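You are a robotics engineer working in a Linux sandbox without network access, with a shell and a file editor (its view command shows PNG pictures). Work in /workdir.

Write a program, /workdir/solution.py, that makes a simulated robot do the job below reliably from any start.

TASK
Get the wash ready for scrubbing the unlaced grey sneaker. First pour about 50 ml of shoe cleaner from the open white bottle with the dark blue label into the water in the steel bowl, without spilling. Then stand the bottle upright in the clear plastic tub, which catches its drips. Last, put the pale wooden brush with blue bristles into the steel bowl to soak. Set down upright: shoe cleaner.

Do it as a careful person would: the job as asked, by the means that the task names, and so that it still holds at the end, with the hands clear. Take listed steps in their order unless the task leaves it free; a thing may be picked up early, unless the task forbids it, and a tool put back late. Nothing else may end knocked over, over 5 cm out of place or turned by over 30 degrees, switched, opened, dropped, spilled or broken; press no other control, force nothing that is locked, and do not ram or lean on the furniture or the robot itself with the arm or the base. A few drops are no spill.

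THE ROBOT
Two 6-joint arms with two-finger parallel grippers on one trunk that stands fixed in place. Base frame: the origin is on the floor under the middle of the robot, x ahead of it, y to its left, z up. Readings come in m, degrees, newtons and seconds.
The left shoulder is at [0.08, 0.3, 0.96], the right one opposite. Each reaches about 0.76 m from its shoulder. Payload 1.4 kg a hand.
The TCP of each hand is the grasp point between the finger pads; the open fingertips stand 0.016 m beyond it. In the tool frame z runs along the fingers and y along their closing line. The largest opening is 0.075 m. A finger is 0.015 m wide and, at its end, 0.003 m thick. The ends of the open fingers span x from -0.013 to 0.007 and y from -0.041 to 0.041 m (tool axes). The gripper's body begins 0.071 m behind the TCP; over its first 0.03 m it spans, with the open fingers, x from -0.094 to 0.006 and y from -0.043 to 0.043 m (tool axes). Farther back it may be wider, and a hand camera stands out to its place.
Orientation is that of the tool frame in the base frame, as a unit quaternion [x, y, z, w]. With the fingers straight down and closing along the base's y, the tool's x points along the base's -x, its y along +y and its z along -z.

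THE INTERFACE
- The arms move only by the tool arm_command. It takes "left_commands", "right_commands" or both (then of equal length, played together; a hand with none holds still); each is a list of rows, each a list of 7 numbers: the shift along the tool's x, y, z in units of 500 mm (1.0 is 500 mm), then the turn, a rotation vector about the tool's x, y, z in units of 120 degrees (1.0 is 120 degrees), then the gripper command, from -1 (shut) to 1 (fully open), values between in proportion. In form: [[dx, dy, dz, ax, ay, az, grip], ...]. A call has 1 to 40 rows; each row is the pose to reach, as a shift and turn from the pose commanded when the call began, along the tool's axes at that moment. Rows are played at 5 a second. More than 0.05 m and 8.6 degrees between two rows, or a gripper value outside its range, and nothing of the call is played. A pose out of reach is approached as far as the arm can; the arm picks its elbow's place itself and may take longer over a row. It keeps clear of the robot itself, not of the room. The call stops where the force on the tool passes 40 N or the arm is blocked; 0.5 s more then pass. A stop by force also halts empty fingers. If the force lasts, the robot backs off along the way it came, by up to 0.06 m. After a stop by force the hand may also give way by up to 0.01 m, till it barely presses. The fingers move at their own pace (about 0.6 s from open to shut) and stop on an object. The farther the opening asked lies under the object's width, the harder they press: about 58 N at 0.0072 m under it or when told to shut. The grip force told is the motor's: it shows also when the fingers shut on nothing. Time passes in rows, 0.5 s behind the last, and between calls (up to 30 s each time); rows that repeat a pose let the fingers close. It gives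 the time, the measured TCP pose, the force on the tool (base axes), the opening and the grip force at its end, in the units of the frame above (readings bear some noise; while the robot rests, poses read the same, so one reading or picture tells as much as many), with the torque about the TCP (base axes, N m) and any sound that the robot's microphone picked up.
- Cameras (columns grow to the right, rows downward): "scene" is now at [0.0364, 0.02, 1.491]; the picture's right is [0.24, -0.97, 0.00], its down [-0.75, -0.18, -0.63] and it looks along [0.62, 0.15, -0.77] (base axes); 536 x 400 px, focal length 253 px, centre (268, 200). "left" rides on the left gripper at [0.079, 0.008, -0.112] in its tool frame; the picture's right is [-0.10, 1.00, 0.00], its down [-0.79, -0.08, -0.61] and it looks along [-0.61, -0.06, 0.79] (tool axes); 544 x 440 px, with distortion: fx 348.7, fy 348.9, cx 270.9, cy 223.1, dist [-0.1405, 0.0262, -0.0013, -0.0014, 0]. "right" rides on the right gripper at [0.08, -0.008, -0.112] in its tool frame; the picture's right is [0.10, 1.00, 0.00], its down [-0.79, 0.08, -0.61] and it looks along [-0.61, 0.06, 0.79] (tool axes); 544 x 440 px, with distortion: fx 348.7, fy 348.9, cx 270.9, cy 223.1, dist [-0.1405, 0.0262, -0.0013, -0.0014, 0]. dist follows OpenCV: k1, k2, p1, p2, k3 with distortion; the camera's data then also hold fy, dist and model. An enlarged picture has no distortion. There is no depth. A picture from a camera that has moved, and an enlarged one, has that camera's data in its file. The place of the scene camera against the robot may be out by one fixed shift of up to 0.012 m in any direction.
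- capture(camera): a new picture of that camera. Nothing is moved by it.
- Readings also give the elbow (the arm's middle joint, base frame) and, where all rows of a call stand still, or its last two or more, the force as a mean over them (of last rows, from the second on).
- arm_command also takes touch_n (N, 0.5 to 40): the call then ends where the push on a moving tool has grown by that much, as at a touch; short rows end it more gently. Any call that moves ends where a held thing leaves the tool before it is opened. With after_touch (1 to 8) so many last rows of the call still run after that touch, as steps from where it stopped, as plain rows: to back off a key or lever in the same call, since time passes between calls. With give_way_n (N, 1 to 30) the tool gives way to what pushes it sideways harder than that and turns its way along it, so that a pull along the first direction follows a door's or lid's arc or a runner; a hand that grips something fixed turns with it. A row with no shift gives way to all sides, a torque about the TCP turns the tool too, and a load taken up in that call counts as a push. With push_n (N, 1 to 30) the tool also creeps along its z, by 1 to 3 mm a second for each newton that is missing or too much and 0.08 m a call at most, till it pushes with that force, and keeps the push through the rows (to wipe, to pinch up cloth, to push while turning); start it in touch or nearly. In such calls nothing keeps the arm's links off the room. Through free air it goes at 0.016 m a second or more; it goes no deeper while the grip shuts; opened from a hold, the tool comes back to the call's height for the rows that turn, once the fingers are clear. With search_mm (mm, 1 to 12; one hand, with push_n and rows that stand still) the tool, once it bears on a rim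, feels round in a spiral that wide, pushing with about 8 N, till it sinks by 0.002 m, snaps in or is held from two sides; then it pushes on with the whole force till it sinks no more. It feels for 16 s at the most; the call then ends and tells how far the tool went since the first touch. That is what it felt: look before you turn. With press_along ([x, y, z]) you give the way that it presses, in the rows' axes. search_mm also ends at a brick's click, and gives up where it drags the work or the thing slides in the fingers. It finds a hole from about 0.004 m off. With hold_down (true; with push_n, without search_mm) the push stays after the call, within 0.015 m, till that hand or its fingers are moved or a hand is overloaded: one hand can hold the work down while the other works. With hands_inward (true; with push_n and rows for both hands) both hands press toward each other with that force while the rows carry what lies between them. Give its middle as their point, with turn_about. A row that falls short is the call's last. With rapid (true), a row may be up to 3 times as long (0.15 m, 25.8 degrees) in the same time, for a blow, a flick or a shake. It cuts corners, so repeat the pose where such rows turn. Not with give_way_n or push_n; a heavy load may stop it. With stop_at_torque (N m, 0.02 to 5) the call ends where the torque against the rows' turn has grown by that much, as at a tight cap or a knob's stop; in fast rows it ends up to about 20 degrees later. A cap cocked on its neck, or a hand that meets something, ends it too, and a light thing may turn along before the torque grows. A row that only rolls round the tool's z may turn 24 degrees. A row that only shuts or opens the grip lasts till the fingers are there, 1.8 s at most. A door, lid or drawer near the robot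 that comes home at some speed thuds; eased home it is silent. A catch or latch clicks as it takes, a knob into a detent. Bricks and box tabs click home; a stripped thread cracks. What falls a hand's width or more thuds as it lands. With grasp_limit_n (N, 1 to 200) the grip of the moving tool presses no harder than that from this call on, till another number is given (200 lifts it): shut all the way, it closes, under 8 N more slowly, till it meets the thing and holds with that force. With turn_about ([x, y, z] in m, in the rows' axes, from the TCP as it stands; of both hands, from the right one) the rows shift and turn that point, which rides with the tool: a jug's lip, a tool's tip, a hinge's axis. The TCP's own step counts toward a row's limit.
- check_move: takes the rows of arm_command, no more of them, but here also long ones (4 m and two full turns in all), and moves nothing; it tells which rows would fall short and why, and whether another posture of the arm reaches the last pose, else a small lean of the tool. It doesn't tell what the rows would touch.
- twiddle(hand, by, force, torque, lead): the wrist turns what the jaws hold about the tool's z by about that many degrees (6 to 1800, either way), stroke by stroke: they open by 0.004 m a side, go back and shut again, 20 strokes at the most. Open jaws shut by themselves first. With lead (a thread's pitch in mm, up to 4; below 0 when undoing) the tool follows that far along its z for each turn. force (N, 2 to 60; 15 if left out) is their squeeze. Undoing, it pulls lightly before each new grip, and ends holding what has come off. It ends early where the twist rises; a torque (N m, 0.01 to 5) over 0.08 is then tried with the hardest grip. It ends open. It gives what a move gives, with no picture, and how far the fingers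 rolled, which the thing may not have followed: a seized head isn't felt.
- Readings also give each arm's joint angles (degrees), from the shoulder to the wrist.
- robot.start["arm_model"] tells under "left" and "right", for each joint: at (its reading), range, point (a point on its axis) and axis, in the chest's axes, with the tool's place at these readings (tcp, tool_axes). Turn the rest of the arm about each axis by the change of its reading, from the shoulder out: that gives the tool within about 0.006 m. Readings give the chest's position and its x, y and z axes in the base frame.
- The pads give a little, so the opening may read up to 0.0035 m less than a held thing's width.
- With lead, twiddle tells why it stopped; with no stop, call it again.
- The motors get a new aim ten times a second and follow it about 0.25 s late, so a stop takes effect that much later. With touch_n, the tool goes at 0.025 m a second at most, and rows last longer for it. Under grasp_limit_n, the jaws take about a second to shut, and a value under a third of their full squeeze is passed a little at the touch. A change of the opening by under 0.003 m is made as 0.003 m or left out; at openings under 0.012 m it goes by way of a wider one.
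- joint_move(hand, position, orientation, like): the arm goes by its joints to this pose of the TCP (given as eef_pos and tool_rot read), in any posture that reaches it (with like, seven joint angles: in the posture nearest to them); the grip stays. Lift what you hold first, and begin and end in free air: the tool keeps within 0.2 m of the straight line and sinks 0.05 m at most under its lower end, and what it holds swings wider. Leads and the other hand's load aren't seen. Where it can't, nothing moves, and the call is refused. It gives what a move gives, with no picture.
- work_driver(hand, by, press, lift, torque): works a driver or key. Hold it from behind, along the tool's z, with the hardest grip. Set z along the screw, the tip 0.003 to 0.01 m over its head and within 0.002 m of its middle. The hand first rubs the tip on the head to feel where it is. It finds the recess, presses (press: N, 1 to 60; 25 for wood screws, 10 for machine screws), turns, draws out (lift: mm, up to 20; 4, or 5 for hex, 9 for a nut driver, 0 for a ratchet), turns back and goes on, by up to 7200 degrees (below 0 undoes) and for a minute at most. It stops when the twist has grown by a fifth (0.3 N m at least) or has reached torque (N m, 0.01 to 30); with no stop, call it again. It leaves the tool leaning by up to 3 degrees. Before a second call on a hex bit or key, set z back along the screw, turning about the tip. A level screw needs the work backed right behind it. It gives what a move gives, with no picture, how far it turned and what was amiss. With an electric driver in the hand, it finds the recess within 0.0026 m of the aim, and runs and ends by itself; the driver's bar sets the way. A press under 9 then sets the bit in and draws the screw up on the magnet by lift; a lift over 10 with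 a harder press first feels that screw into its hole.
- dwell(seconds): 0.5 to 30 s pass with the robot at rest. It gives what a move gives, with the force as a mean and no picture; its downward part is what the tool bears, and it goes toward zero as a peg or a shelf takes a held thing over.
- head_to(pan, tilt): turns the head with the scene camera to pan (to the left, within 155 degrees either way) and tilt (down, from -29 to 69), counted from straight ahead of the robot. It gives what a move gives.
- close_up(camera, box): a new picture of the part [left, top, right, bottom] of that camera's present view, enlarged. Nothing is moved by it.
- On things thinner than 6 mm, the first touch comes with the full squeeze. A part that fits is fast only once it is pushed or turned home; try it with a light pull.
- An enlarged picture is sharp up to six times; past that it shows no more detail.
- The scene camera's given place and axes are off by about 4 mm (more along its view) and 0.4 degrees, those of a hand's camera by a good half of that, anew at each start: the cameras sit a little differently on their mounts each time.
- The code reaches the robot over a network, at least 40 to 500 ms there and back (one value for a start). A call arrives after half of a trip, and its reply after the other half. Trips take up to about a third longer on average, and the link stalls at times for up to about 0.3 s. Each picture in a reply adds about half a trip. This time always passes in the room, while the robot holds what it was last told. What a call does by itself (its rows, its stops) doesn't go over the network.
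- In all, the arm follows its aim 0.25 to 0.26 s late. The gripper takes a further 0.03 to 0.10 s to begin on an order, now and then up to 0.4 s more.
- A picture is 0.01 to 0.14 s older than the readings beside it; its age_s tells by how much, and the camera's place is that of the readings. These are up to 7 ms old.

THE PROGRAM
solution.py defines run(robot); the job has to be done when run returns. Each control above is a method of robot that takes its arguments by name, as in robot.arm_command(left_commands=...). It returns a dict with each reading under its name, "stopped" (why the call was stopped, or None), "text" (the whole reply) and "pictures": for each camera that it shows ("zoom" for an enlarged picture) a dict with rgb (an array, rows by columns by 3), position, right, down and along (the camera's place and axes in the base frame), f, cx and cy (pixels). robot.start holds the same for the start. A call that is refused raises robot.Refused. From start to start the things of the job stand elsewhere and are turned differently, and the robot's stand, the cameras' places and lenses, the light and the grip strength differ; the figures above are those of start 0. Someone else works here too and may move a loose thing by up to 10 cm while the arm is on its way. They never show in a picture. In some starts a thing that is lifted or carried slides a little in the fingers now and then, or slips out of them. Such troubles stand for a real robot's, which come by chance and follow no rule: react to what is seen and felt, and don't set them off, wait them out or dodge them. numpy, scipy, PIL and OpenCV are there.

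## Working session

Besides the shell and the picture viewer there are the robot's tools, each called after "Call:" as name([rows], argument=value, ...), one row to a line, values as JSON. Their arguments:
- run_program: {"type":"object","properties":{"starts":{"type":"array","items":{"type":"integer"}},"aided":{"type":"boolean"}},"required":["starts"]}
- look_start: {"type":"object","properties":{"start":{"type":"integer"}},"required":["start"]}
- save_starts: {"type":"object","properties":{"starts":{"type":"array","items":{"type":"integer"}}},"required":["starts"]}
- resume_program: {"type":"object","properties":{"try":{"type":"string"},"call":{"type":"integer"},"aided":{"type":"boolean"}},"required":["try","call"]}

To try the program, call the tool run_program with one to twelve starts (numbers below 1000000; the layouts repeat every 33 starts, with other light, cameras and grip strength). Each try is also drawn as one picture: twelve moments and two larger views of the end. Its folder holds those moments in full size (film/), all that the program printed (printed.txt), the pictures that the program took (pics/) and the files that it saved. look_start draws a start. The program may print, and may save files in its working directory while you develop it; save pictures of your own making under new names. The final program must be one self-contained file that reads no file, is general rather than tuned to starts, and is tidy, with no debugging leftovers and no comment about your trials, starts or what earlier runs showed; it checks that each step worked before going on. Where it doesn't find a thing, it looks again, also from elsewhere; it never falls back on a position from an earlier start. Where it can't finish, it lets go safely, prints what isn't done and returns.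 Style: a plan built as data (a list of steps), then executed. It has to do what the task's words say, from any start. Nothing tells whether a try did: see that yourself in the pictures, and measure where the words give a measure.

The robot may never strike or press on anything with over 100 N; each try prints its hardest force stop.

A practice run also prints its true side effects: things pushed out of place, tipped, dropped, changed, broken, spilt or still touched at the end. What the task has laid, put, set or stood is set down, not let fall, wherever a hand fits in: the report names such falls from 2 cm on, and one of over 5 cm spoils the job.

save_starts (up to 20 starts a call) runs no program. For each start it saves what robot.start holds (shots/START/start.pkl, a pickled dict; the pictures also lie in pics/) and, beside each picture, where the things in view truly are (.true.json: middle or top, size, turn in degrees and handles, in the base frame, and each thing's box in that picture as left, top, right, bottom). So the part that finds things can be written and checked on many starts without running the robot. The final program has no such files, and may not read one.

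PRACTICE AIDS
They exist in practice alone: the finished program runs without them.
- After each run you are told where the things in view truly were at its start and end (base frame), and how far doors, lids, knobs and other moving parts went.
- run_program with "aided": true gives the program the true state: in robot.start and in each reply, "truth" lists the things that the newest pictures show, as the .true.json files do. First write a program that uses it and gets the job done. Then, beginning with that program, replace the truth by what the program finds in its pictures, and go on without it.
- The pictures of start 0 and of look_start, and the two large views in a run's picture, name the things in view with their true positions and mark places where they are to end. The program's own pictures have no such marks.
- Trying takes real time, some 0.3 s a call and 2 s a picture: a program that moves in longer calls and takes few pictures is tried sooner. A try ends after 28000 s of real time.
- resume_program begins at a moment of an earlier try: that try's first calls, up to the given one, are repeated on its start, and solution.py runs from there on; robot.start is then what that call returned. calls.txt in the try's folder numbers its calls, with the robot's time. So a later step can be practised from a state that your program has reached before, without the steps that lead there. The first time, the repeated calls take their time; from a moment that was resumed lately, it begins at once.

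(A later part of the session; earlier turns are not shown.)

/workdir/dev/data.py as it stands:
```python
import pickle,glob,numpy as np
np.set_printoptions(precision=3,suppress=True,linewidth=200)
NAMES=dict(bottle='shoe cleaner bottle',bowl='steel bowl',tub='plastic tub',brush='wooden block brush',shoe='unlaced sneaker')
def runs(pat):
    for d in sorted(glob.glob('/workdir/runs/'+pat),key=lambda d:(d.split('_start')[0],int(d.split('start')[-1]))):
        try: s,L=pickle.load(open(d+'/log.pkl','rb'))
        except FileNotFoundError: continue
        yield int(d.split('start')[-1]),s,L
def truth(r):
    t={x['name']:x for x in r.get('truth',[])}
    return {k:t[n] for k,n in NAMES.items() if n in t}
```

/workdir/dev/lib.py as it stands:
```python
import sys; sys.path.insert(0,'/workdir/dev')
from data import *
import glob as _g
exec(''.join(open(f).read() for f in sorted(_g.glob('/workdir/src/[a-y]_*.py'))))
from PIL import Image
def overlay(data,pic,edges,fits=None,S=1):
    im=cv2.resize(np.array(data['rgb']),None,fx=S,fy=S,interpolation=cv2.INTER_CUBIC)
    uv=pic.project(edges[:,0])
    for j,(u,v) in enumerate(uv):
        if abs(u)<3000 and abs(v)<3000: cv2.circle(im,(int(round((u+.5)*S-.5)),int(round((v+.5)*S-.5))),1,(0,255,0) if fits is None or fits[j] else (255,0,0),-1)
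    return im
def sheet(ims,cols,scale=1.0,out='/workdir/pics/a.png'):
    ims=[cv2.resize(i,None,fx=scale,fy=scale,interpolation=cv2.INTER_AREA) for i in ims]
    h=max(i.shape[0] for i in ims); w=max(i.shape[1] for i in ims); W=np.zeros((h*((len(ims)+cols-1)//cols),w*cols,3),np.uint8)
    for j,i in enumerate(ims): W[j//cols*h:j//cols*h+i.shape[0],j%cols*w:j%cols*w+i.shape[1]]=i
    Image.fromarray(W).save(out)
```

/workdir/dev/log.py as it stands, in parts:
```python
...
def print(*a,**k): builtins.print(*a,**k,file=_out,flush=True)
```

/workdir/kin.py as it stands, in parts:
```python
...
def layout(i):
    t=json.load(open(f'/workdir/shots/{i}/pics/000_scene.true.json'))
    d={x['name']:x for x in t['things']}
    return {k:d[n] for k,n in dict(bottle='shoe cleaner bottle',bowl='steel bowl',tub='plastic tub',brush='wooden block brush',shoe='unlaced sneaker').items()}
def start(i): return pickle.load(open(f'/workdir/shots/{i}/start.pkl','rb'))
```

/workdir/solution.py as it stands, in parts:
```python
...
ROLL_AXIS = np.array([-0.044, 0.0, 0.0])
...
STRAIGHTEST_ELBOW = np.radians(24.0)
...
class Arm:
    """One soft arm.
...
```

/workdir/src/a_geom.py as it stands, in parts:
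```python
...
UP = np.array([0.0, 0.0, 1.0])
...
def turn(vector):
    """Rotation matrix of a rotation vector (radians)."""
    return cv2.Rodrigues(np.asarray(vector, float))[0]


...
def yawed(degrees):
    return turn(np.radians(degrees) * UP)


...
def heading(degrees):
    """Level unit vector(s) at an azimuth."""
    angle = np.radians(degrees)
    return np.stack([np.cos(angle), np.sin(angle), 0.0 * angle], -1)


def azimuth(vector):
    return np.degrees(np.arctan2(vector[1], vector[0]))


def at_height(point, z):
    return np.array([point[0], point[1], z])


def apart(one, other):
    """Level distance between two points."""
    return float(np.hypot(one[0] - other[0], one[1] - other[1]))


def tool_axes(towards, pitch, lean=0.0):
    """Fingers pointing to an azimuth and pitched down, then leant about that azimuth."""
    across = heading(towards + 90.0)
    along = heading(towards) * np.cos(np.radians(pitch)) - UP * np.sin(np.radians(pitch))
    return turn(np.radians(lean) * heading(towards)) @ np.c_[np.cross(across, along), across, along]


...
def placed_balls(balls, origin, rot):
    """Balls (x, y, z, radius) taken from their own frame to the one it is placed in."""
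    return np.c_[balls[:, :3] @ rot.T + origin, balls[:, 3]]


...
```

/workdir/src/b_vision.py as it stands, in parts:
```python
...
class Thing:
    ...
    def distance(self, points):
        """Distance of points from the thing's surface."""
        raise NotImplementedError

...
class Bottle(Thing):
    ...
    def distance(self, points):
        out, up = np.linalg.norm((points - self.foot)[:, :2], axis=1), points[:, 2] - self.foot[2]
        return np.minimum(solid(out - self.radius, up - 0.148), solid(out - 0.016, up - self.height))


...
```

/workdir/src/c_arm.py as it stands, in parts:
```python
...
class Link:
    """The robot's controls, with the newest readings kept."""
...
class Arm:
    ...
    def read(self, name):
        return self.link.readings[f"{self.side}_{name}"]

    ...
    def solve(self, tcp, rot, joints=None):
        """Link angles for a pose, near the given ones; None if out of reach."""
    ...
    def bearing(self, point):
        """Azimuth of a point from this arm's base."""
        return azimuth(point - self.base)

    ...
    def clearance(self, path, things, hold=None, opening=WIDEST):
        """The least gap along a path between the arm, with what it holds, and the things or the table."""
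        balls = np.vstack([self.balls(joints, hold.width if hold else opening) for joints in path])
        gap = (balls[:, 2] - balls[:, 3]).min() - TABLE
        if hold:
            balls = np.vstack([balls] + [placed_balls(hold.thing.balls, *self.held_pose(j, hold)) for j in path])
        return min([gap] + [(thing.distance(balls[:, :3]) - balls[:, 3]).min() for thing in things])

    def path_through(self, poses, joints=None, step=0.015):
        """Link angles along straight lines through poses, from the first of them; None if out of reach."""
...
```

```bash
cd /workdir; cat > src/e_plan.py <<'E'


# ---------------------------------------------------------------- choosing poses

Grasp = namedtuple("Grasp", "arm point rot width")    # point: the TCP from the thing's foot, in base axes
ROOMY, TIGHT = 0.02, 0.004                            # gaps to other things: ample, and the least allowed


def choose(options, gap_of):
    """Of (cost, option) pairs the one with most room for its cost, or None; costs count as lost gap."""
    best, best_score = None, -np.inf
    for cost, option in sorted(options, key=lambda pair: pair[0]):
        if ROOMY - cost <= best_score:
            break
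        gap = gap_of(option)
        if gap >= TIGHT and min(gap, ROOMY) - cost > best_score:
            best, best_score = option, min(gap, ROOMY) - cost
    return best


def gap_along(arm, poses, things, hold=None, opening=WIDEST):
    """The least gap on straight lines through poses; minus infinity if they are out of reach."""
    path = arm.path_through(poses, step=0.04)
    return -np.inf if path is None else arm.clearance(path, things, hold, opening)


def raised(pose, by):
    return pose[0] + by * UP, pose[1]


def backed(pose, by):
    return pose[0] - by * pose[1][:, 2], pose[1]


def grasp_pose(grasp, thing):
    return thing.foot + grasp.point, grasp.rot


def look_pose(rot, thing):
    """A pose on the way to a grasp, steep enough for the hand's camera to show the whole thing."""
    rot = rot @ turn([0.0, max(0.0, np.radians(50.0) - np.arcsin(-rot[2, 2])), 0.0])
    return backed((thing.foot + 0.03 * UP, rot), 0.13 + 0.5 * thing.height)


def hold_by(grasp, thing):
    return Hold(thing, -grasp.point @ grasp.rot, grasp.rot.T @ yawed(thing.yaw), grasp.width)


def grasp_gap(grasp, thing, others):
    """Room for coming in to a grasp and for lifting the thing."""
    pose = grasp_pose(grasp, thing)
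    gap = gap_along(grasp.arm, [pose, backed(pose, 0.07), look_pose(grasp.rot, thing)], others)
    return gap if gap < TIGHT or grasp.arm.solve(*raised(pose, 0.11)) is not None else -np.inf


def standing_pose(arm, hold, foot, swing):
    """The hand's pose that has a held thing upright at a place, the fingers swung from the arm's bearing."""
    rot = yawed(arm.bearing(foot) + swing - azimuth(hold.rot[2])) @ hold.rot.T
    return foot - rot @ hold.foot, rot


def set_down_pose(arm, hold, foot, others):
    """A pose for standing a held thing at a place, with room to come down and to back away; or None."""
    def gap(pose):
        return min(gap_along(arm, [raised(pose, -0.008), raised(pose, 0.1)], others, hold),
                   gap_along(arm, [pose, backed(pose, 0.08)], others))

    swings = (0, -10, 10, -20, 20, -35, 35)
    return choose([(2e-4 * abs(swing), standing_pose(arm, hold, foot, swing)) for swing in swings], gap)


def body_grasp(arm, bottle, others):
    """A side grasp for pouring: low enough in pitch for the stream to miss the fingers."""
    grips = [(22.0, 0.108, 0.0), (17.0, 0.114, 0.003), (12.0, 0.12, 0.007)]
    options = [(cost + 2e-4 * abs(swing), Grasp(arm, height * UP, tool_axes(arm.bearing(bottle.foot) + swing, pitch), 0.061))
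               for (pitch, height, cost), swing in product(grips, (0, -10, 10, -20, 20, -30, 30))]
    return choose(options, lambda grasp: grasp_gap(grasp, bottle, others))


def neck_grasp(arms, bottle, others):
    """A grasp of the neck, which reaches farther and keeps the hand above the other things."""
    options = []
    for arm, pitch, short, swing in product(arms, (28, 20, 13, 6), (0.0, 0.006), (0, -15, 15)):
        rot = tool_axes(arm.bearing(bottle.foot) + swing, pitch)
        point = 0.177 * UP - short * at_height(rot[:, 2], 0.0)
        options.append((2e-4 * (28 - pitch + abs(swing)) + short, Grasp(arm, point, rot, 0.026)))
    return choose(options, lambda grasp: grasp_gap(grasp, bottle, others))


def brush_grasps(arms, brush):
    """Grasps across the brush's block, from steep and square to slanting."""
    return [(1e-4 * abs(pitch - 80) + 4e-4 * abs(lean),
             Grasp(arm, (brush.height - 0.008) * UP, tool_axes(brush.yaw + end, pitch, lean), brush.width))
            for arm, end, pitch, lean in product(arms, (0, 180), range(90, 30, -10), (0, -10, 10, -20, 20))]


def rolled(pose, degrees):
    """A pose after rolling the wrist alone, to the left."""
    rot = pose[1] @ turn(np.radians(-degrees) * UP)
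    return pose[0] + pose[1] @ ROLL_AXIS - rot @ ROLL_AXIS, rot


def pouring_poses(arm, hold, bowl, others):
    """Upright beside the bowl, then leaning so that rolling the wrist alone pours into it; or None."""
    mouth = hold.foot + hold.thing.height * hold.rot[:, 2]
    options = []
    for swing, short, height in product((0, -10, 10, -20, 20), (0.0, 0.015, 0.03), (0.172, 0.182, 0.195)):
        towards = arm.bearing(bowl.foot) + swing
        rot = tool_axes(towards, 0.0, -90.0)
        aim = bowl.foot + height * UP - 0.018 * heading(towards + 90.0) - short * heading(towards)
        leaning = rolled((aim - rot @ mouth, rot), FIRST_ROLL - 90.0)
        foot = at_height(aim - 0.085 * heading(towards + 90.0), TABLE + 0.1)
        options.append((2e-4 * abs(swing) + 0.3 * (short + height - 0.172), [standing_pose(arm, hold, foot, 0.0), leaning]))
    return choose(options, lambda poses: gap_along(arm, poses + [rolled(poses[1], 32.0), rolled(poses[1], 64.0)], others, hold))


def soaking_pose(arm, hold, bowl, others):
    """A pose that has the held brush all but resting in the bowl, as level as the reach allows; or None."""
    options = []
    for swing, steeper, lean, short in product((0, -25, 25), (0, 12, -12, 24, -24, 36), (0,), (0.0, 0.012)):
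        pitch = np.degrees(np.arctan2(hold.rot[2, 2] * -1.0, -hold.rot[0, 2])) + steeper
        rot = tool_axes(arm.bearing(bowl.foot) + swing, pitch, lean)
        middle = bowl.foot - short * heading(arm.bearing(bowl.foot))
        balls = placed_balls(hold.thing.balls, np.zeros(3), rot @ hold.rot)
        middle = middle - at_height(balls[:, :3].mean(0), 0.0)
        for height in np.arange(0.08, 0.0, -0.002):
            points = balls[:, :3] + middle + height * UP
            if (np.minimum(bowl.distance(points), points[:, 2] - TABLE - 0.002) - balls[:, 3]).min() < 0.005:
                break
        options.append((1e-4 * abs(swing) + 4e-4 * abs(steeper) + 0.3 * short, (middle + height * UP - rot @ hold.foot, rot)))
    return choose(options, lambda pose: gap_along(arm, [pose, raised(pose, 0.1)], others, opening=0.06))
E
sed -i 's/^ROOMY, TIGHT.*/&\nFIRST_ROLL = 45.0/' src/e_plan.py
cat > dev/p1.py <<'E'
from lib import *
import time; sys.path.insert(0,'/workdir'); import kin
class FR: Refused=Exception
def world(i):
    r=FR(); r.start=kin.start(i); l=Link(r); T=kin.layout(i); th={}
    for k,C in dict(bottle=Bottle,bowl=Bowl,tub=Tub,brush=Brush).items():
        t=C(); t.foot=at_height(T[k]['centre'],TABLE); t.yaw=T[k]['yaw']; th[k]=t
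    return Arm(l,'left'),Arm(l,'right'),th
def desc(g):
    if g is None: return '-'
    return f'{g.arm.side[0]} p{np.degrees(np.arcsin(-g.rot[2,2])):.0f} l{np.degrees(np.arcsin(g.rot[2,1])):.0f}'
if __name__=='__main__':
  for i in range(33):
    t0=time.time(); L,R,th=world(i); B,W,T,C=[th[k] for k in('bottle','bowl','tub','brush')]
    g=body_grasp(R,B,[W,T,C]); s=f'{i:2d} R{apart(B.foot,R.base):.3f} body {desc(g)}'
    if g: s+=f' gap {grasp_gap(g,B,[W,T,C])*1e3:.0f}'
    else:
        n=neck_grasp([L,R],B,[W,T,C]); s+=f' neck {desc(n)}'+(f' gap {grasp_gap(n,B,[W,T,C])*1e3:.0f}' if n else '')
        g=Grasp(R,0.108*UP,tool_axes(0,22),0.061)
    h=hold_by(g,B); pp=pouring_poses(R,h,W,[W,T,C]); sd=set_down_pose(R,h,T.foot,[W,C])
    s+=' | pour '+('-' if pp is None else f'sw{azimuth(pp[1][1][:,2])-R.bearing(W.foot):.0f} z{rolled(pp[1],45)[0][2]:.3f} gap {gap_along(R,pp+[rolled(pp[1],32),rolled(pp[1],64)],[W,T,C],h)*1e3:.0f}')+f' tub {sd is not None}'
    B.foot=T.foot.copy()
    def gap(g):
        x=grasp_gap(g,C,[W,T,B])
        return x if x<TIGHT or soaking_pose(g.arm,hold_by(g,C),W,[W,T,B]) is not None else -1
    b=choose(brush_grasps([L,R],C),gap); s+=f' | brush {desc(b)}'
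    if b: sp=soaking_pose(b.arm,hold_by(b,C),W,[W,T,B]); s+=f' gap {gap(b)*1e3:.0f} soak p{np.degrees(np.arcsin(-sp[1][2,2])):.0f} z{sp[0][2]:.3f} gap {gap_along(b.arm,[sp,raised(sp,.1)],[W,T,B],opening=.06)*1e3:.0f}'
    else: s+=' any '+desc(choose(brush_grasps([L,R],C),lambda g:grasp_gap(g,C,[W,T,B])))
    print(s,f'{time.time()-t0:.1f}s')
E
cd dev; python3 p1.py
```

```text
 0 R0.748 body - neck l p13 l0 gap 17 | pour - tub True | brush r p50 l0 gap 18 soak p38 z0.815 gap 11 2.2s
 1 R0.842 body - neck - | pour - tub True | brush l p68 l10 gap 9 soak p70 z0.801 gap 25 3.7s
 2 R0.715 body r p22 l0 gap 29 | pour - tub True | brush r p60 l0 gap 20 soak p36 z0.807 gap 13 1.3s
 3 R0.698 body r p22 l0 gap 50 | pour - tub True | brush l p80 l0 gap 19 soak p80 z0.800 gap 26 1.1s
 4 R0.786 body - neck - | pour - tub True | brush l p70 l0 gap 19 soak p70 z0.800 gap 26 1.4s
 5 R0.732 body r p17 l0 gap 39 | pour - tub True | brush l p80 l0 gap 19 soak p80 z0.800 gap 26 1.0s
 6 R0.749 body - neck l p20 l0 gap 28 | pour - tub True | brush r p40 l0 gap 22 soak p28 z0.815 gap 4 1.3s
 7 R0.756 body - neck - | pour - tub True | brush r p70 l0 gap 19 soak p46 z0.807 gap 19 1.4s
 8 R0.734 body r p12 l0 gap 5 | pour - tub True | brush r p50 l0 gap 21 soak p38 z0.805 gap 15 1.4s
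 9 R0.754 body - neck l p28 l0 gap 49 | pour - tub True | brush r p60 l0 gap 20 soak p36 z0.807 gap 13 1.2s
10 R0.688 body r p22 l0 gap 24 | pour - tub True | brush l p80 l0 gap 19 soak p80 z0.800 gap 26 1.0s
11 R0.707 body r p22 l0 gap 32 | pour - tub True | brush l p70 l0 gap 19 soak p70 z0.800 gap 26 0.9s
12 R0.769 body - neck - | pour - tub True | brush r p70 l0 gap 19 soak p46 z0.807 gap 19 1.2s
13 R0.828 body - neck l p20 l0 gap 32 | pour - tub True | brush r p60 l0 gap 20 soak p36 z0.807 gap 13 1.3s
14 R0.811 body - neck l p13 l0 gap 14 | pour - tub True | brush l p80 l0 gap 19 soak p80 z0.800 gap 26 1.2s
15 R0.772 body - neck l p20 l0 gap 38 | pour - tub True | brush l p70 l0 gap 19 soak p70 z0.800 gap 26 1.0s
16 R0.711 body r p22 l0 gap 27 | pour - tub True | brush r p80 l0 gap 19 soak p56 z0.817 gap 23 1.1s
17 R0.748 body - neck l p28 l0 gap 59 | pour - tub True | brush l p80 l0 gap 19 soak p80 z0.800 gap 26 1.1s
18 R0.712 body r p22 l0 gap 18 | pour - tub True | brush - any - 1.4s
19 R0.702 body r p22 l0 gap 28 | pour - tub True | brush l p70 l0 gap 19 soak p70 z0.800 gap 26 1.2s
20 R0.679 body r p22 l0 gap 18 | pour - tub True | brush r p70 l0 gap 19 soak p58 z0.815 gap 26 1.3s
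21 R0.688 body r p22 l0 gap 24 | pour - tub True | brush l p80 l0 gap 19 soak p80 z0.800 gap 26 1.4s
22 R0.666 body r p22 l0 gap 26 | pour - tub True | brush r p80 l0 gap 19 soak p56 z0.817 gap 23 2.6s
23 R0.709 body r p22 l0 gap 9 | pour - tub True | brush l p80 l0 gap 19 soak p80 z0.800 gap 26 2.4s
24 R0.779 body - neck l p28 l0 gap 51 | pour - tub True | brush l p80 l0 gap 19 soak p80 z0.800 gap 26 1.2s
25 R0.763 body - neck l p6 l0 gap 21 | pour - tub True | brush r p60 l0 gap 20 soak p36 z0.807 gap 13 1.8s
26 R0.770 body - neck l p6 l0 gap 40 | pour - tub True | brush r p40 l0 gap 22 soak p28 z0.815 gap 4 1.3s
27 R0.746 body - neck r p6 l0 gap 39 | pour - tub True | brush - any - 1.4s
28 R0.777 body - neck l p13 l0 gap 14 | pour - tub True | brush r p70 l0 gap 19 soak p46 z0.807 gap 19 1.2s
29 R0.763 body - neck l p28 l0 gap 63 | pour - tub True | brush l p80 l0 gap 19 soak p80 z0.800 gap 26 1.0s
30 R0.749 body - neck r p6 l0 gap 43 | pour - tub True | brush r p60 l0 gap 20 soak p48 z0.805 gap 22 1.1s
31 R0.782 body - neck - | pour - tub True | brush r p54 l20 gap 7 soak p36 z0.809 gap 11 3.2s
32 R0.683 body r p22 l0 gap 41 | pour - tub True | brush r p60 l0 gap 20 soak p36 z0.807 gap 13 2.2s
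```

```bash
cd /workdir/dev; cat > p2.py <<'E'
from p1 import *
for i in (18,27,31,1,6,26):
    L,R,th=world(i); B,W,T,C=[th[k] for k in('bottle','bowl','tub','brush')]; B.foot=T.foot.copy()
    print(i,'brush',C.foot,C.yaw,'bowl',W.foot,'tub',T.foot)
    for a in (L,R):
        print(' ',a.side,'R %.3f'%apart(C.foot,a.base),'rel yaw %.0f'%((C.yaw-a.bearing(C.foot)+90)%180-90))
        out=[]
        for end,pitch,lean,mis,off in product((0,180),range(90,20,-10),(0,-10,10,-20,20,-30,30),(0,-15,15),(0,0.025)):
            g=Grasp(a,0.036*UP-off*heading(C.yaw+end),tool_axes(C.yaw+end+mis,pitch,lean),0.041)
            if a.solve(*grasp_pose(g,C)) is None: continue
            pose=grasp_pose(g,C)
            gp=gap_along(a,[pose,backed(pose,.07)],[W,T,B])
            if gp>0.003: out.append((abs(lean)+abs(mis)+off*200,pitch,lean,mis,off,round(gp*1e3),round(1e3*grasp_gap(g,C,[W,T,B]),0)))
        print('   ',[tuple(float(x) for x in o[1:]) for o in sorted(out)[:6]])
L,R,th=world(20); B,W,T,C=[th[k] for k in('bottle','bowl','tub','brush')]
h=hold_by(Grasp(R,0.108*UP,tool_axes(0,22),0.061),B); mouth=h.foot+0.188*h.rot[:,2]; print(mouth)
tw=R.bearing(W.foot); rot=tool_axes(tw,0,-90); aim=W.foot+0.18*UP-0.018*heading(tw+90); p=(aim-rot@mouth,rot)
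for d in (-45,-20,0,19): 
    j=R.solve(*rolled(p,d)); print(d,None if j is None else (np.degrees(j),R.clearance([j],[W],h)))
sp=standing_pose(R,h,at_height(aim-0.085*heading(tw+90),0.85),0); print(sp,R.solve(*sp))
E
python3 p2.py
```

```text
18 brush [0.587 0.033 0.75 ] -30.0 bowl [0.509 0.184 0.75 ] tub [ 0.694 -0.134  0.75 ]
  left R 0.591 rel yaw -3
    [(50.0, 0.0, -15.0, 0.0, 4.0, 4.0), (60.0, 0.0, -15.0, 0.0, 15.0, -inf), (60.0, 0.0, 15.0, 0.0, 3.0, 3.0), (70.0, 10.0, 0.0, 0.025, 4.0, -inf), (70.0, 0.0, -15.0, 0.025, 8.0, -inf), (50.0, 10.0, -15.0, 0.0, 4.0, 4.0)]
  right R 0.624 rel yaw -62
    [(70.0, 20.0, 0.0, 0.0, 6.0, -inf), (50.0, 10.0, 15.0, 0.0, 4.0, 4.0), (70.0, 20.0, 0.0, 0.025, 6.0, -inf), (40.0, 20.0, 15.0, 0.0, 5.0, 5.0), (50.0, 20.0, 15.0, 0.0, 8.0, 8.0), (60.0, 20.0, 15.0, 0.0, 7.0, 7.0)]
27 brush [0.576 0.019 0.75 ] 123.0 bowl [0.487 0.227 0.75 ] tub [ 0.629 -0.15   0.75 ]
  left R 0.588 rel yaw -28
    [(60.0, -10.0, 0.0, 0.025, 6.0, -inf), (70.0, 10.0, 0.0, 0.025, 10.0, -inf), (60.0, 0.0, -15.0, 0.025, 7.0, -inf), (70.0, 0.0, 15.0, 0.025, 13.0, -inf), (70.0, 20.0, 0.0, 0.0, 6.0, -inf), (60.0, 10.0, 15.0, 0.0, 10.0, 10.0)]
  right R 0.607 rel yaw -89
    [(70.0, 20.0, 0.0, 0.0, 6.0, -inf), (80.0, -20.0, 0.0, 0.0, 6.0, -inf), (80.0, 20.0, 0.0, 0.0, 6.0, -inf), (90.0, -20.0, 0.0, 0.0, 6.0, -inf), (90.0, 20.0, 0.0, 0.0, 6.0, -inf), (70.0, 20.0, 0.0, 0.025, 6.0, -inf)]
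31 brush [ 0.587 -0.139  0.75 ] 105.0 bowl [0.58  0.113 0.75 ] tub [ 0.746 -0.221  0.75 ]
  left R 0.686 rel yaw -35
    [(40.0, 10.0, 15.0, 0.0, 13.0, -inf), (40.0, 10.0, 15.0, 0.025, 4.0, 4.0), (40.0, 20.0, 15.0, 0.0, 9.0, 9.0), (40.0, 20.0, 15.0, 0.025, 9.0, 9.0), (50.0, 20.0, 15.0, 0.025, 8.0, -inf)]
  right R 0.551 rel yaw 88
    [(50.0, -10.0, 0.0, 0.0, 14.0, -inf), (60.0, -10.0, 0.0, 0.0, 13.0, -inf), (60.0, 10.0, 0.0, 0.0, 12.0, -inf), (70.0, -10.0, 0.0, 0.0, 13.0, -inf), (70.0, 10.0, 0.0, 0.0, 13.0, -inf), (80.0, -10.0, 0.0, 0.0, 12.0, -inf)]
1 brush [0.514 0.037 0.75 ] 138.0 bowl [0.574 0.187 0.75 ] tub [ 0.723 -0.182  0.75 ]
  left R 0.525 rel yaw -12
    [(60.0, 10.0, 0.0, 0.0, 5.0, 5.0), (70.0, 10.0, 0.0, 0.0, 9.0, 9.0), (80.0, 10.0, 0.0, 0.0, 12.0, -inf), (70.0, 10.0, 0.0, 0.025, 4.0, 4.0), (80.0, 10.0, 0.0, 0.025, 6.0, 6.0), (40.0, 20.0, 0.0, 0.0, 8.0, 8.0)]
  right R 0.565 rel yaw -79
    [(60.0, 10.0, 0.0, 0.0, 5.0, -inf), (70.0, 10.0, 0.0, 0.0, 9.0, -inf), (80.0, -10.0, 0.0, 0.0, 11.0, -inf), (80.0, 10.0, 0.0, 0.0, 12.0, -inf), (90.0, -10.0, 0.0, 0.0, 7.0, -inf), (70.0, 10.0, 0.0, 0.025, 4.0, 4.0)]
6 brush [ 0.563 -0.086  0.75 ] 87.0 bowl [0.54  0.222 0.75 ] tub [ 0.714 -0.201  0.75 ]
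  left R 0.634 rel yaw -55
    [(50.0, 0.0, 15.0, 0.025, 5.0, -inf), (50.0, 20.0, 0.0, 0.0, 8.0, 8.0), (60.0, 20.0, 0.0, 0.0, 7.0, -inf), (50.0, 10.0, 15.0, 0.0, 14.0, -inf), (60.0, 20.0, 0.0, 0.025, 7.0, 7.0), (70.0, 20.0, 0.0, 0.025, 6.0, -inf)]
  right R 0.547 rel yaw 64
    [(40.0, 0.0, 0.0, 0.0, 22.0, 22.0), (50.0, 0.0, 0.0, 0.0, 21.0, 21.0), (60.0, 0.0, 0.0, 0.0, 20.0, -inf), (40.0, 0.0, 0.0, 0.025, 22.0, 22.0), (50.0, 0.0, 0.0, 0.025, 21.0, 21.0), (60.0, 0.0, 0.0, 0.025, 20.0, -inf)]
26 brush [ 0.577 -0.01   0.75 ] 58.0 bowl [0.578 0.21  0.75 ] tub [ 0.767 -0.234  0.75 ]
  left R 0.603 rel yaw 89
    [(60.0, -20.0, 0.0, 0.0, 7.0, -inf), (70.0, -20.0, 0.0, 0.0, 6.0, -inf), (70.0, 20.0, 0.0, 0.0, 6.0, -inf), (80.0, -20.0, 0.0, 0.0, 6.0, -inf), (80.0, 20.0, 0.0, 0.0, 6.0, -inf), (90.0, -20.0, 0.0, 0.0, 6.0, -inf)]
  right R 0.593 rel yaw 29
    [(40.0, 0.0, 0.0, 0.0, 22.0, 22.0), (50.0, 0.0, 0.0, 0.0, 21.0, 21.0), (60.0, 0.0, 0.0, 0.0, 20.0, -inf), (40.0, 0.0, 0.0, 0.025, 22.0, 22.0), (50.0, 0.0, 0.0, 0.025, 21.0, 21.0), (60.0, 0.0, 0.0, 0.025, 20.0, 20.0)]
[-0.074  0.    -0.03 ]
-45 (array([ 37.707,  52.81 ,  99.627, -62.438,  84.129, -44.993]), np.float64(0.009958266822243274))
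-20 (array([ 37.706,  52.808,  99.629, -62.438,  84.128, -69.993]), np.float64(0.02679010640281647))
0 (array([ 37.705,  52.805,  99.638, -62.445,  84.127, -89.993]), np.float64(0.03648291979653389))
19 (array([  37.705,   52.804,   99.627,  -62.433,   84.126, -108.993]), np.float64(0.043289429038412736))
(array([0.569, 0.042, 0.958]), array([[-0.311, -0.558,  0.769],
       [-0.209,  0.83 ,  0.517],
       [-0.927,  0.   , -0.375]])) [ 0.592  0.607  1.559 -0.212  1.571  0.   ]
```

```bash
cd /workdir; cat > src/e_plan.py <<'E'


# ---------------------------------------------------------------- choosing poses

Grasp = namedtuple("Grasp", "arm point rot width")    # point: the TCP from the thing's foot, in base axes
ROOMY, TIGHT = 0.02, 0.004                            # gaps to other things: ample, and the least allowed
FIRST_ROLL, LAST_ROLL = 45.0, 112.0                   # degrees of wrist roll between which the pour takes place


def choose(options, gap_of):
    """Of (cost, option) pairs the one with most room for its cost, or None; costs count as lost gap."""
    best, best_score = None, -np.inf
    for cost, option in sorted(options, key=lambda pair: pair[0]):
        if ROOMY - cost <= best_score:
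            break
        gap = gap_of(option)
        if gap >= TIGHT and min(gap, ROOMY) - cost > best_score:
            best, best_score = option, min(gap, ROOMY) - cost
    return best


def gap_along(arm, poses, things, hold=None, opening=WIDEST):
    """The least gap on straight lines through poses; minus infinity if they are out of reach."""
    path = arm.path_through(poses, step=0.04)
    return -np.inf if path is None else arm.clearance(path, things, hold, opening)


def raised(arm, pose, by):
    """A pose higher up, drawn in toward the arm's base as far as the reach demands."""
    for drawn in np.arange(0.0, 0.1, 0.005):
        tcp = pose[0] + by * UP - drawn * heading(arm.bearing(pose[0]))
        joints = arm.solve(tcp, pose[1])
        if joints is not None and joints @ ELBOW > STRAIGHTEST_ELBOW + 0.05:
            break
    return tcp, pose[1]


def way_out(arm, pose):
    """From a grasp, the poses that take the open fingers off the thing and then well clear of it."""
    near, far = ((pose[0] - back * pose[1][:, 2], pose[1]) for back in (0.07, 0.12))
    return [raised(arm, near, 0.0), raised(arm, far, 0.05)]


def grasp_pose(grasp, thing):
    return thing.foot + grasp.point, grasp.rot


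def hold_by(grasp, thing):
    return Hold(thing, -grasp.point @ grasp.rot, grasp.rot.T @ yawed(thing.yaw), grasp.width)


def grasp_gap(grasp, thing, others):
    """Room for the open hand to come in to a grasp."""
    pose = grasp_pose(grasp, thing)
    if grasp.arm.solve(*pose) is None:
        return -np.inf
    return gap_along(grasp.arm, [pose, *way_out(grasp.arm, pose)], others)


def standing_pose(arm, hold, foot, swing):
    """The hand's pose that has a held thing upright at a place, the fingers swung from the arm's bearing."""
    rot = yawed(arm.bearing(foot) + swing - azimuth(hold.rot[2])) @ hold.rot.T
    return foot - rot @ hold.foot, rot


def set_down_pose(arm, hold, foot, others):
    """A pose for standing a held thing at a place, with room to come down and to back away; or None."""
    def gap(pose):
        if arm.solve(pose[0] + 0.05 * UP, pose[1]) is None:
            return -np.inf
        return min(gap_along(arm, [pose, raised(arm, pose, 0.06)], others, hold),
                   gap_along(arm, [pose, *way_out(arm, pose)], others))

    swings = (0, -10, 10, -20, 20, -35, 35)
    return choose([(2e-4 * abs(swing), standing_pose(arm, hold, foot, swing)) for swing in swings], gap)


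def body_grasp(arm, bottle, others):
    """A side grasp for pouring, low enough in pitch for the stream to miss the fingers; or None."""
    grips = [(22.0, 0.108, 0.0), (17.0, 0.114, 0.003), (12.0, 0.12, 0.007)]
    options = [(cost + 2e-4 * abs(swing), Grasp(arm, height * UP, tool_axes(arm.bearing(bottle.foot) + swing, pitch), 0.061))
               for (pitch, height, cost), swing in product(grips, (0, -10, 10, -20, 20, -30, 30))]
    return choose(options, lambda grasp: grasp_gap(grasp, bottle, others))


def neck_grasp(arms, bottle, others):
    """A grasp of the neck, which reaches farther and keeps the hand above the other things; or None."""
    options = []
    for arm, pitch, short, swing in product(arms, (28, 20, 13, 6, 0), (-0.003, 0.005), (0, -15, 15)):
        rot = tool_axes(arm.bearing(bottle.foot) + swing, pitch)
        point = 0.177 * UP - short * at_height(rot[:, 2], 0.0)
        options.append((2e-4 * (28 - pitch + abs(swing)) + 0.5 * (short + 0.003), Grasp(arm, point, rot, 0.026)))
    return choose(options, lambda grasp: grasp_gap(grasp, bottle, others))


def brush_grasp(arms, brush, bowl, others):
    """A grasp across the brush's block from which the same hand can lay it in the bowl; or None."""
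    def gap(grasp):
        room = grasp_gap(grasp, brush, others)
        pose = room >= TIGHT and soaking_pose(grasp.arm, hold_by(grasp, brush), bowl, others)
        return min(room, soaking_gap(grasp.arm, pose, others)) if pose else -np.inf

    options = []
    for arm, end, pitch, lean, skew in product(arms, (0, 180), range(90, 30, -10), (0, -10, 10, -20, 20), (0, -12, 12)):
        rot = tool_axes(brush.yaw + end + skew, pitch, lean)
        cost = 5e-5 * abs(pitch - 70) + 3e-4 * abs(lean) + 4e-4 * abs(skew) + 0.025 * apart(arm.base, bowl.foot)
        options.append((cost, Grasp(arm, (brush.height - 0.008) * UP, rot, brush.width)))
    return choose(options, gap)


def rolled(pose, degrees):
    """A pose after rolling the wrist alone, to the left."""
    rot = pose[1] @ yawed(-degrees)
    return pose[0] + pose[1] @ ROLL_AXIS - rot @ ROLL_AXIS, rot


def pouring_poses(arm, hold, bowl, others):
    """The way from upright beside the bowl to where rolling the wrist alone pours into it; or None."""
    def gap(poses):
        rolls = np.linspace(0.0, LAST_ROLL - FIRST_ROLL, 4)[1:]
        return gap_along(arm, poses + [rolled(poses[-1], roll) for roll in rolls], others, hold)

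    mouth = hold.foot + hold.thing.height * hold.rot[:, 2]
    options = []
    for swing, short, higher in product((0, -10, 10, -20, 20), (0.0, 0.015, 0.03), (0.0, 0.01, 0.022)):
        towards = arm.bearing(bowl.foot) + swing
        rot, left = tool_axes(towards, 0.0, -90.0), heading(towards + 90.0)
        aim = bowl.foot + (0.175 + higher) * UP - 0.018 * left - short * heading(towards)
        leaning = rolled((aim - rot @ mouth, rot), FIRST_ROLL - 90.0)
        upright = raised(arm, standing_pose(arm, hold, at_height(aim - 0.11 * left, TABLE), 0.0), 0.11)
        options.append((2e-4 * abs(swing) + 0.3 * short + 0.6 * higher, [upright, raised(arm, leaning, 0.025), leaning]))
    return choose(options, gap)


def soaking_gap(arm, pose, others):
    """Room for the hand to come down into the bowl and to leave it."""
    if arm.solve(*pose) is None:
        return -np.inf
    return gap_along(arm, [pose, raised(arm, pose, 0.09)], others, opening=0.06)


def soaking_pose(arm, hold, bowl, others):
    """A pose that has the held brush all but resting in the bowl, as level as the reach allows; or None."""
    level_pitch = np.degrees(np.arctan2(-hold.rot[2, 2], -hold.rot[0, 2]))
    bearing, heights, options = arm.bearing(bowl.foot), np.arange(0.05, -0.02, -0.002), []
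    for steeper, short in product((0, 10, -10, 20, -20, 30), (0.0, 0.012, 0.024)):
        for swing in (0, -25, 25):
            rot = tool_axes(bearing + swing, level_pitch + steeper)
            balls = placed_balls(hold.thing.balls, np.zeros(3), rot @ hold.rot)
            foot = bowl.foot - short * heading(bearing) - at_height(balls[:, :3].mean(0), 0.0)
            points = (balls[:, :3] + foot + heights[:, None, None] * UP).reshape(-1, 3)
            gaps = np.minimum(bowl.distance(points), points[:, 2] - TABLE).reshape(len(heights), -1) - balls[:, 3]
            height = heights[np.argmax(gaps.min(1) < 0.004)]
            cost = 1e-4 * abs(swing) + 3e-4 * abs(steeper) + 0.25 * short
            options.append((cost, (foot + height * UP - rot @ hold.foot, rot)))
    return choose(options, lambda pose: soaking_gap(arm, pose, others))
E
python3 - <<'E'
s=open('/workdir/dev/p1.py').read()
a=s.index('    def gap(g):'); b=s.index("    print(s,f'{time")
s=s[:a]+'''    b=brush_grasp([L,R],C,W,[W,T,B]); s+=f' | brush {desc(b)}'
    if b: sp=soaking_pose(b.arm,hold_by(b,C),W,[W,T,B]); s+=f' gap {grasp_gap(b,C,[W,T,B])*1e3:.0f} soak p{np.degrees(np.arcsin(-sp[1][2,2])):.0f} z{sp[0][2]:.3f} gap {soaking_gap(b.arm,sp,[W,T,B])*1e3:.0f}'
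'''+s[b:]
s=s.replace("pp[1]","pp[2]")
open('/workdir/dev/p1.py','w').write(s)
E
cd dev; python3 p1.py
```

```text
 0 R0.748 body - neck l p20 l0 gap 33 | pour sw-0 z0.935 gap 13 tub True | brush l p60 l0 gap 20 soak p60 z0.798 gap 25 0.8s
 1 R0.842 body - neck l p13 l0 gap 10 | pour sw0 z0.935 gap 13 tub True | brush l p76 l10 gap 12 soak p80 z0.799 gap 24 3.6s
 2 R0.715 body r p22 l0 gap 29 | pour sw-0 z0.935 gap 13 tub True | brush l p80 l0 gap 19 soak p80 z0.798 gap 24 0.7s
 3 R0.698 body r p22 l0 gap 50 | pour sw0 z0.935 gap 13 tub True | brush l p60 l0 gap 20 soak p60 z0.798 gap 25 0.7s
 4 R0.786 body - neck l p13 l0 gap 12 | pour sw0 z0.935 gap 13 tub True | brush l p60 l0 gap 20 soak p60 z0.798 gap 25 0.9s
 5 R0.732 body r p22 l0 gap 47 | pour sw0 z0.935 gap 13 tub True | brush l p60 l0 gap 20 soak p60 z0.798 gap 25 0.7s
 6 R0.749 body r p17 l0 gap 18 | pour sw0 z0.947 gap 16 tub True | brush r p40 l0 gap 22 soak p40 z0.832 gap 18 1.6s
 7 R0.756 body - neck r p6 l0 gap 39 | pour sw0 z0.935 gap 13 tub True | brush l p80 l0 gap 19 soak p70 z0.803 gap 28 0.8s
 8 R0.734 body r p17 l0 gap 28 | pour sw0 z0.947 gap 16 tub True | brush l p90 l0 gap 17 soak p80 z0.803 gap 28 1.1s
 9 R0.754 body r p12 l0 gap 10 | pour sw0 z0.947 gap 11 tub True | brush l p60 l0 gap 20 soak p60 z0.798 gap 25 1.0s
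10 R0.688 body r p22 l0 gap 24 | pour sw0 z0.935 gap 13 tub True | brush l p60 l0 gap 20 soak p60 z0.798 gap 25 0.7s
11 R0.707 body r p22 l0 gap 32 | pour sw0 z0.935 gap 13 tub True | brush l p70 l0 gap 19 soak p70 z0.798 gap 25 0.6s
12 R0.769 body - neck r p-0 l0 gap 29 | pour sw0 z0.935 gap 13 tub True | brush r p60 l0 gap 20 soak p50 z0.803 gap 23 0.8s
13 R0.828 body - neck l p28 l0 gap 51 | pour sw0 z0.935 gap 13 tub True | brush l p60 l0 gap 20 soak p60 z0.798 gap 25 0.7s
14 R0.811 body - neck l p20 l0 gap 27 | pour sw0 z0.935 gap 13 tub True | brush l p60 l0 gap 20 soak p60 z0.798 gap 25 0.8s
15 R0.772 body - neck l p28 l0 gap 56 | pour sw0 z0.935 gap 13 tub True | brush l p60 l0 gap 20 soak p60 z0.798 gap 25 0.7s
16 R0.711 body r p22 l0 gap 27 | pour sw0 z0.935 gap 13 tub True | brush l p60 l0 gap 20 soak p60 z0.798 gap 25 0.7s
17 R0.748 body r p17 l0 gap 40 | pour sw0 z0.947 gap 16 tub True | brush l p60 l0 gap 20 soak p60 z0.798 gap 25 0.8s
18 R0.712 body r p22 l0 gap 18 | pour sw0 z0.935 gap 13 tub True | brush l p59 l10 gap 13 soak p60 z0.801 gap 25 1.6s
19 R0.702 body r p22 l0 gap 28 | pour sw0 z0.935 gap 13 tub True | brush l p60 l0 gap 20 soak p60 z0.798 gap 25 0.7s
20 R0.679 body r p22 l0 gap 18 | pour sw0 z0.935 gap 13 tub True | brush l p40 l0 gap 22 soak p50 z0.803 gap 21 0.7s
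21 R0.688 body r p22 l0 gap 24 | pour sw0 z0.935 gap 13 tub True | brush l p60 l0 gap 20 soak p60 z0.798 gap 25 0.7s
22 R0.666 body r p22 l0 gap 26 | pour sw0 z0.935 gap 13 tub True | brush l p60 l0 gap 20 soak p60 z0.798 gap 25 0.6s
23 R0.709 body r p22 l0 gap 24 | pour sw0 z0.935 gap 13 tub True | brush l p60 l0 gap 20 soak p60 z0.798 gap 25 0.9s
24 R0.779 body - neck l p28 l0 gap 50 | pour sw0 z0.935 gap 13 tub True | brush l p60 l0 gap 20 soak p60 z0.798 gap 25 0.7s
25 R0.763 body - neck l p13 l0 gap 21 | pour sw0 z0.935 gap 13 tub True | brush l p80 l0 gap 19 soak p80 z0.798 gap 24 0.7s
26 R0.770 body - neck l p13 l0 gap 22 | pour sw0 z0.935 gap 13 tub True | brush r p40 l0 gap 22 soak p30 z0.831 gap 8 7.2s
27 R0.746 body r p17 l0 gap 16 | pour sw0 z0.947 gap 16 tub True | brush l p68 l10 gap 11 soak p70 z0.801 gap 25 2.1s
28 R0.777 body - neck l p20 l0 gap 31 | pour sw0 z0.935 gap 13 tub True | brush l p60 l0 gap 20 soak p60 z0.798 gap 25 0.7s
29 R0.763 body - neck l p28 l0 gap 62 | pour sw0 z0.935 gap 13 tub True | brush l p60 l0 gap 20 soak p60 z0.798 gap 25 0.7s
30 R0.749 body r p12 l0 gap 30 | pour sw0 z0.947 gap 11 tub True | brush r p60 l0 gap 20 soak p50 z0.803 gap 23 1.1s
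31 R0.782 body - neck - | pour sw-0 z0.935 gap 13 tub True | brush r p50 l0 gap 21 soak p50 z0.832 gap 27 2.0s
32 R0.683 body r p22 l0 gap 41 | pour sw0 z0.935 gap 13 tub True | brush l p60 l0 gap 20 soak p60 z0.798 gap 25 0.6s
```

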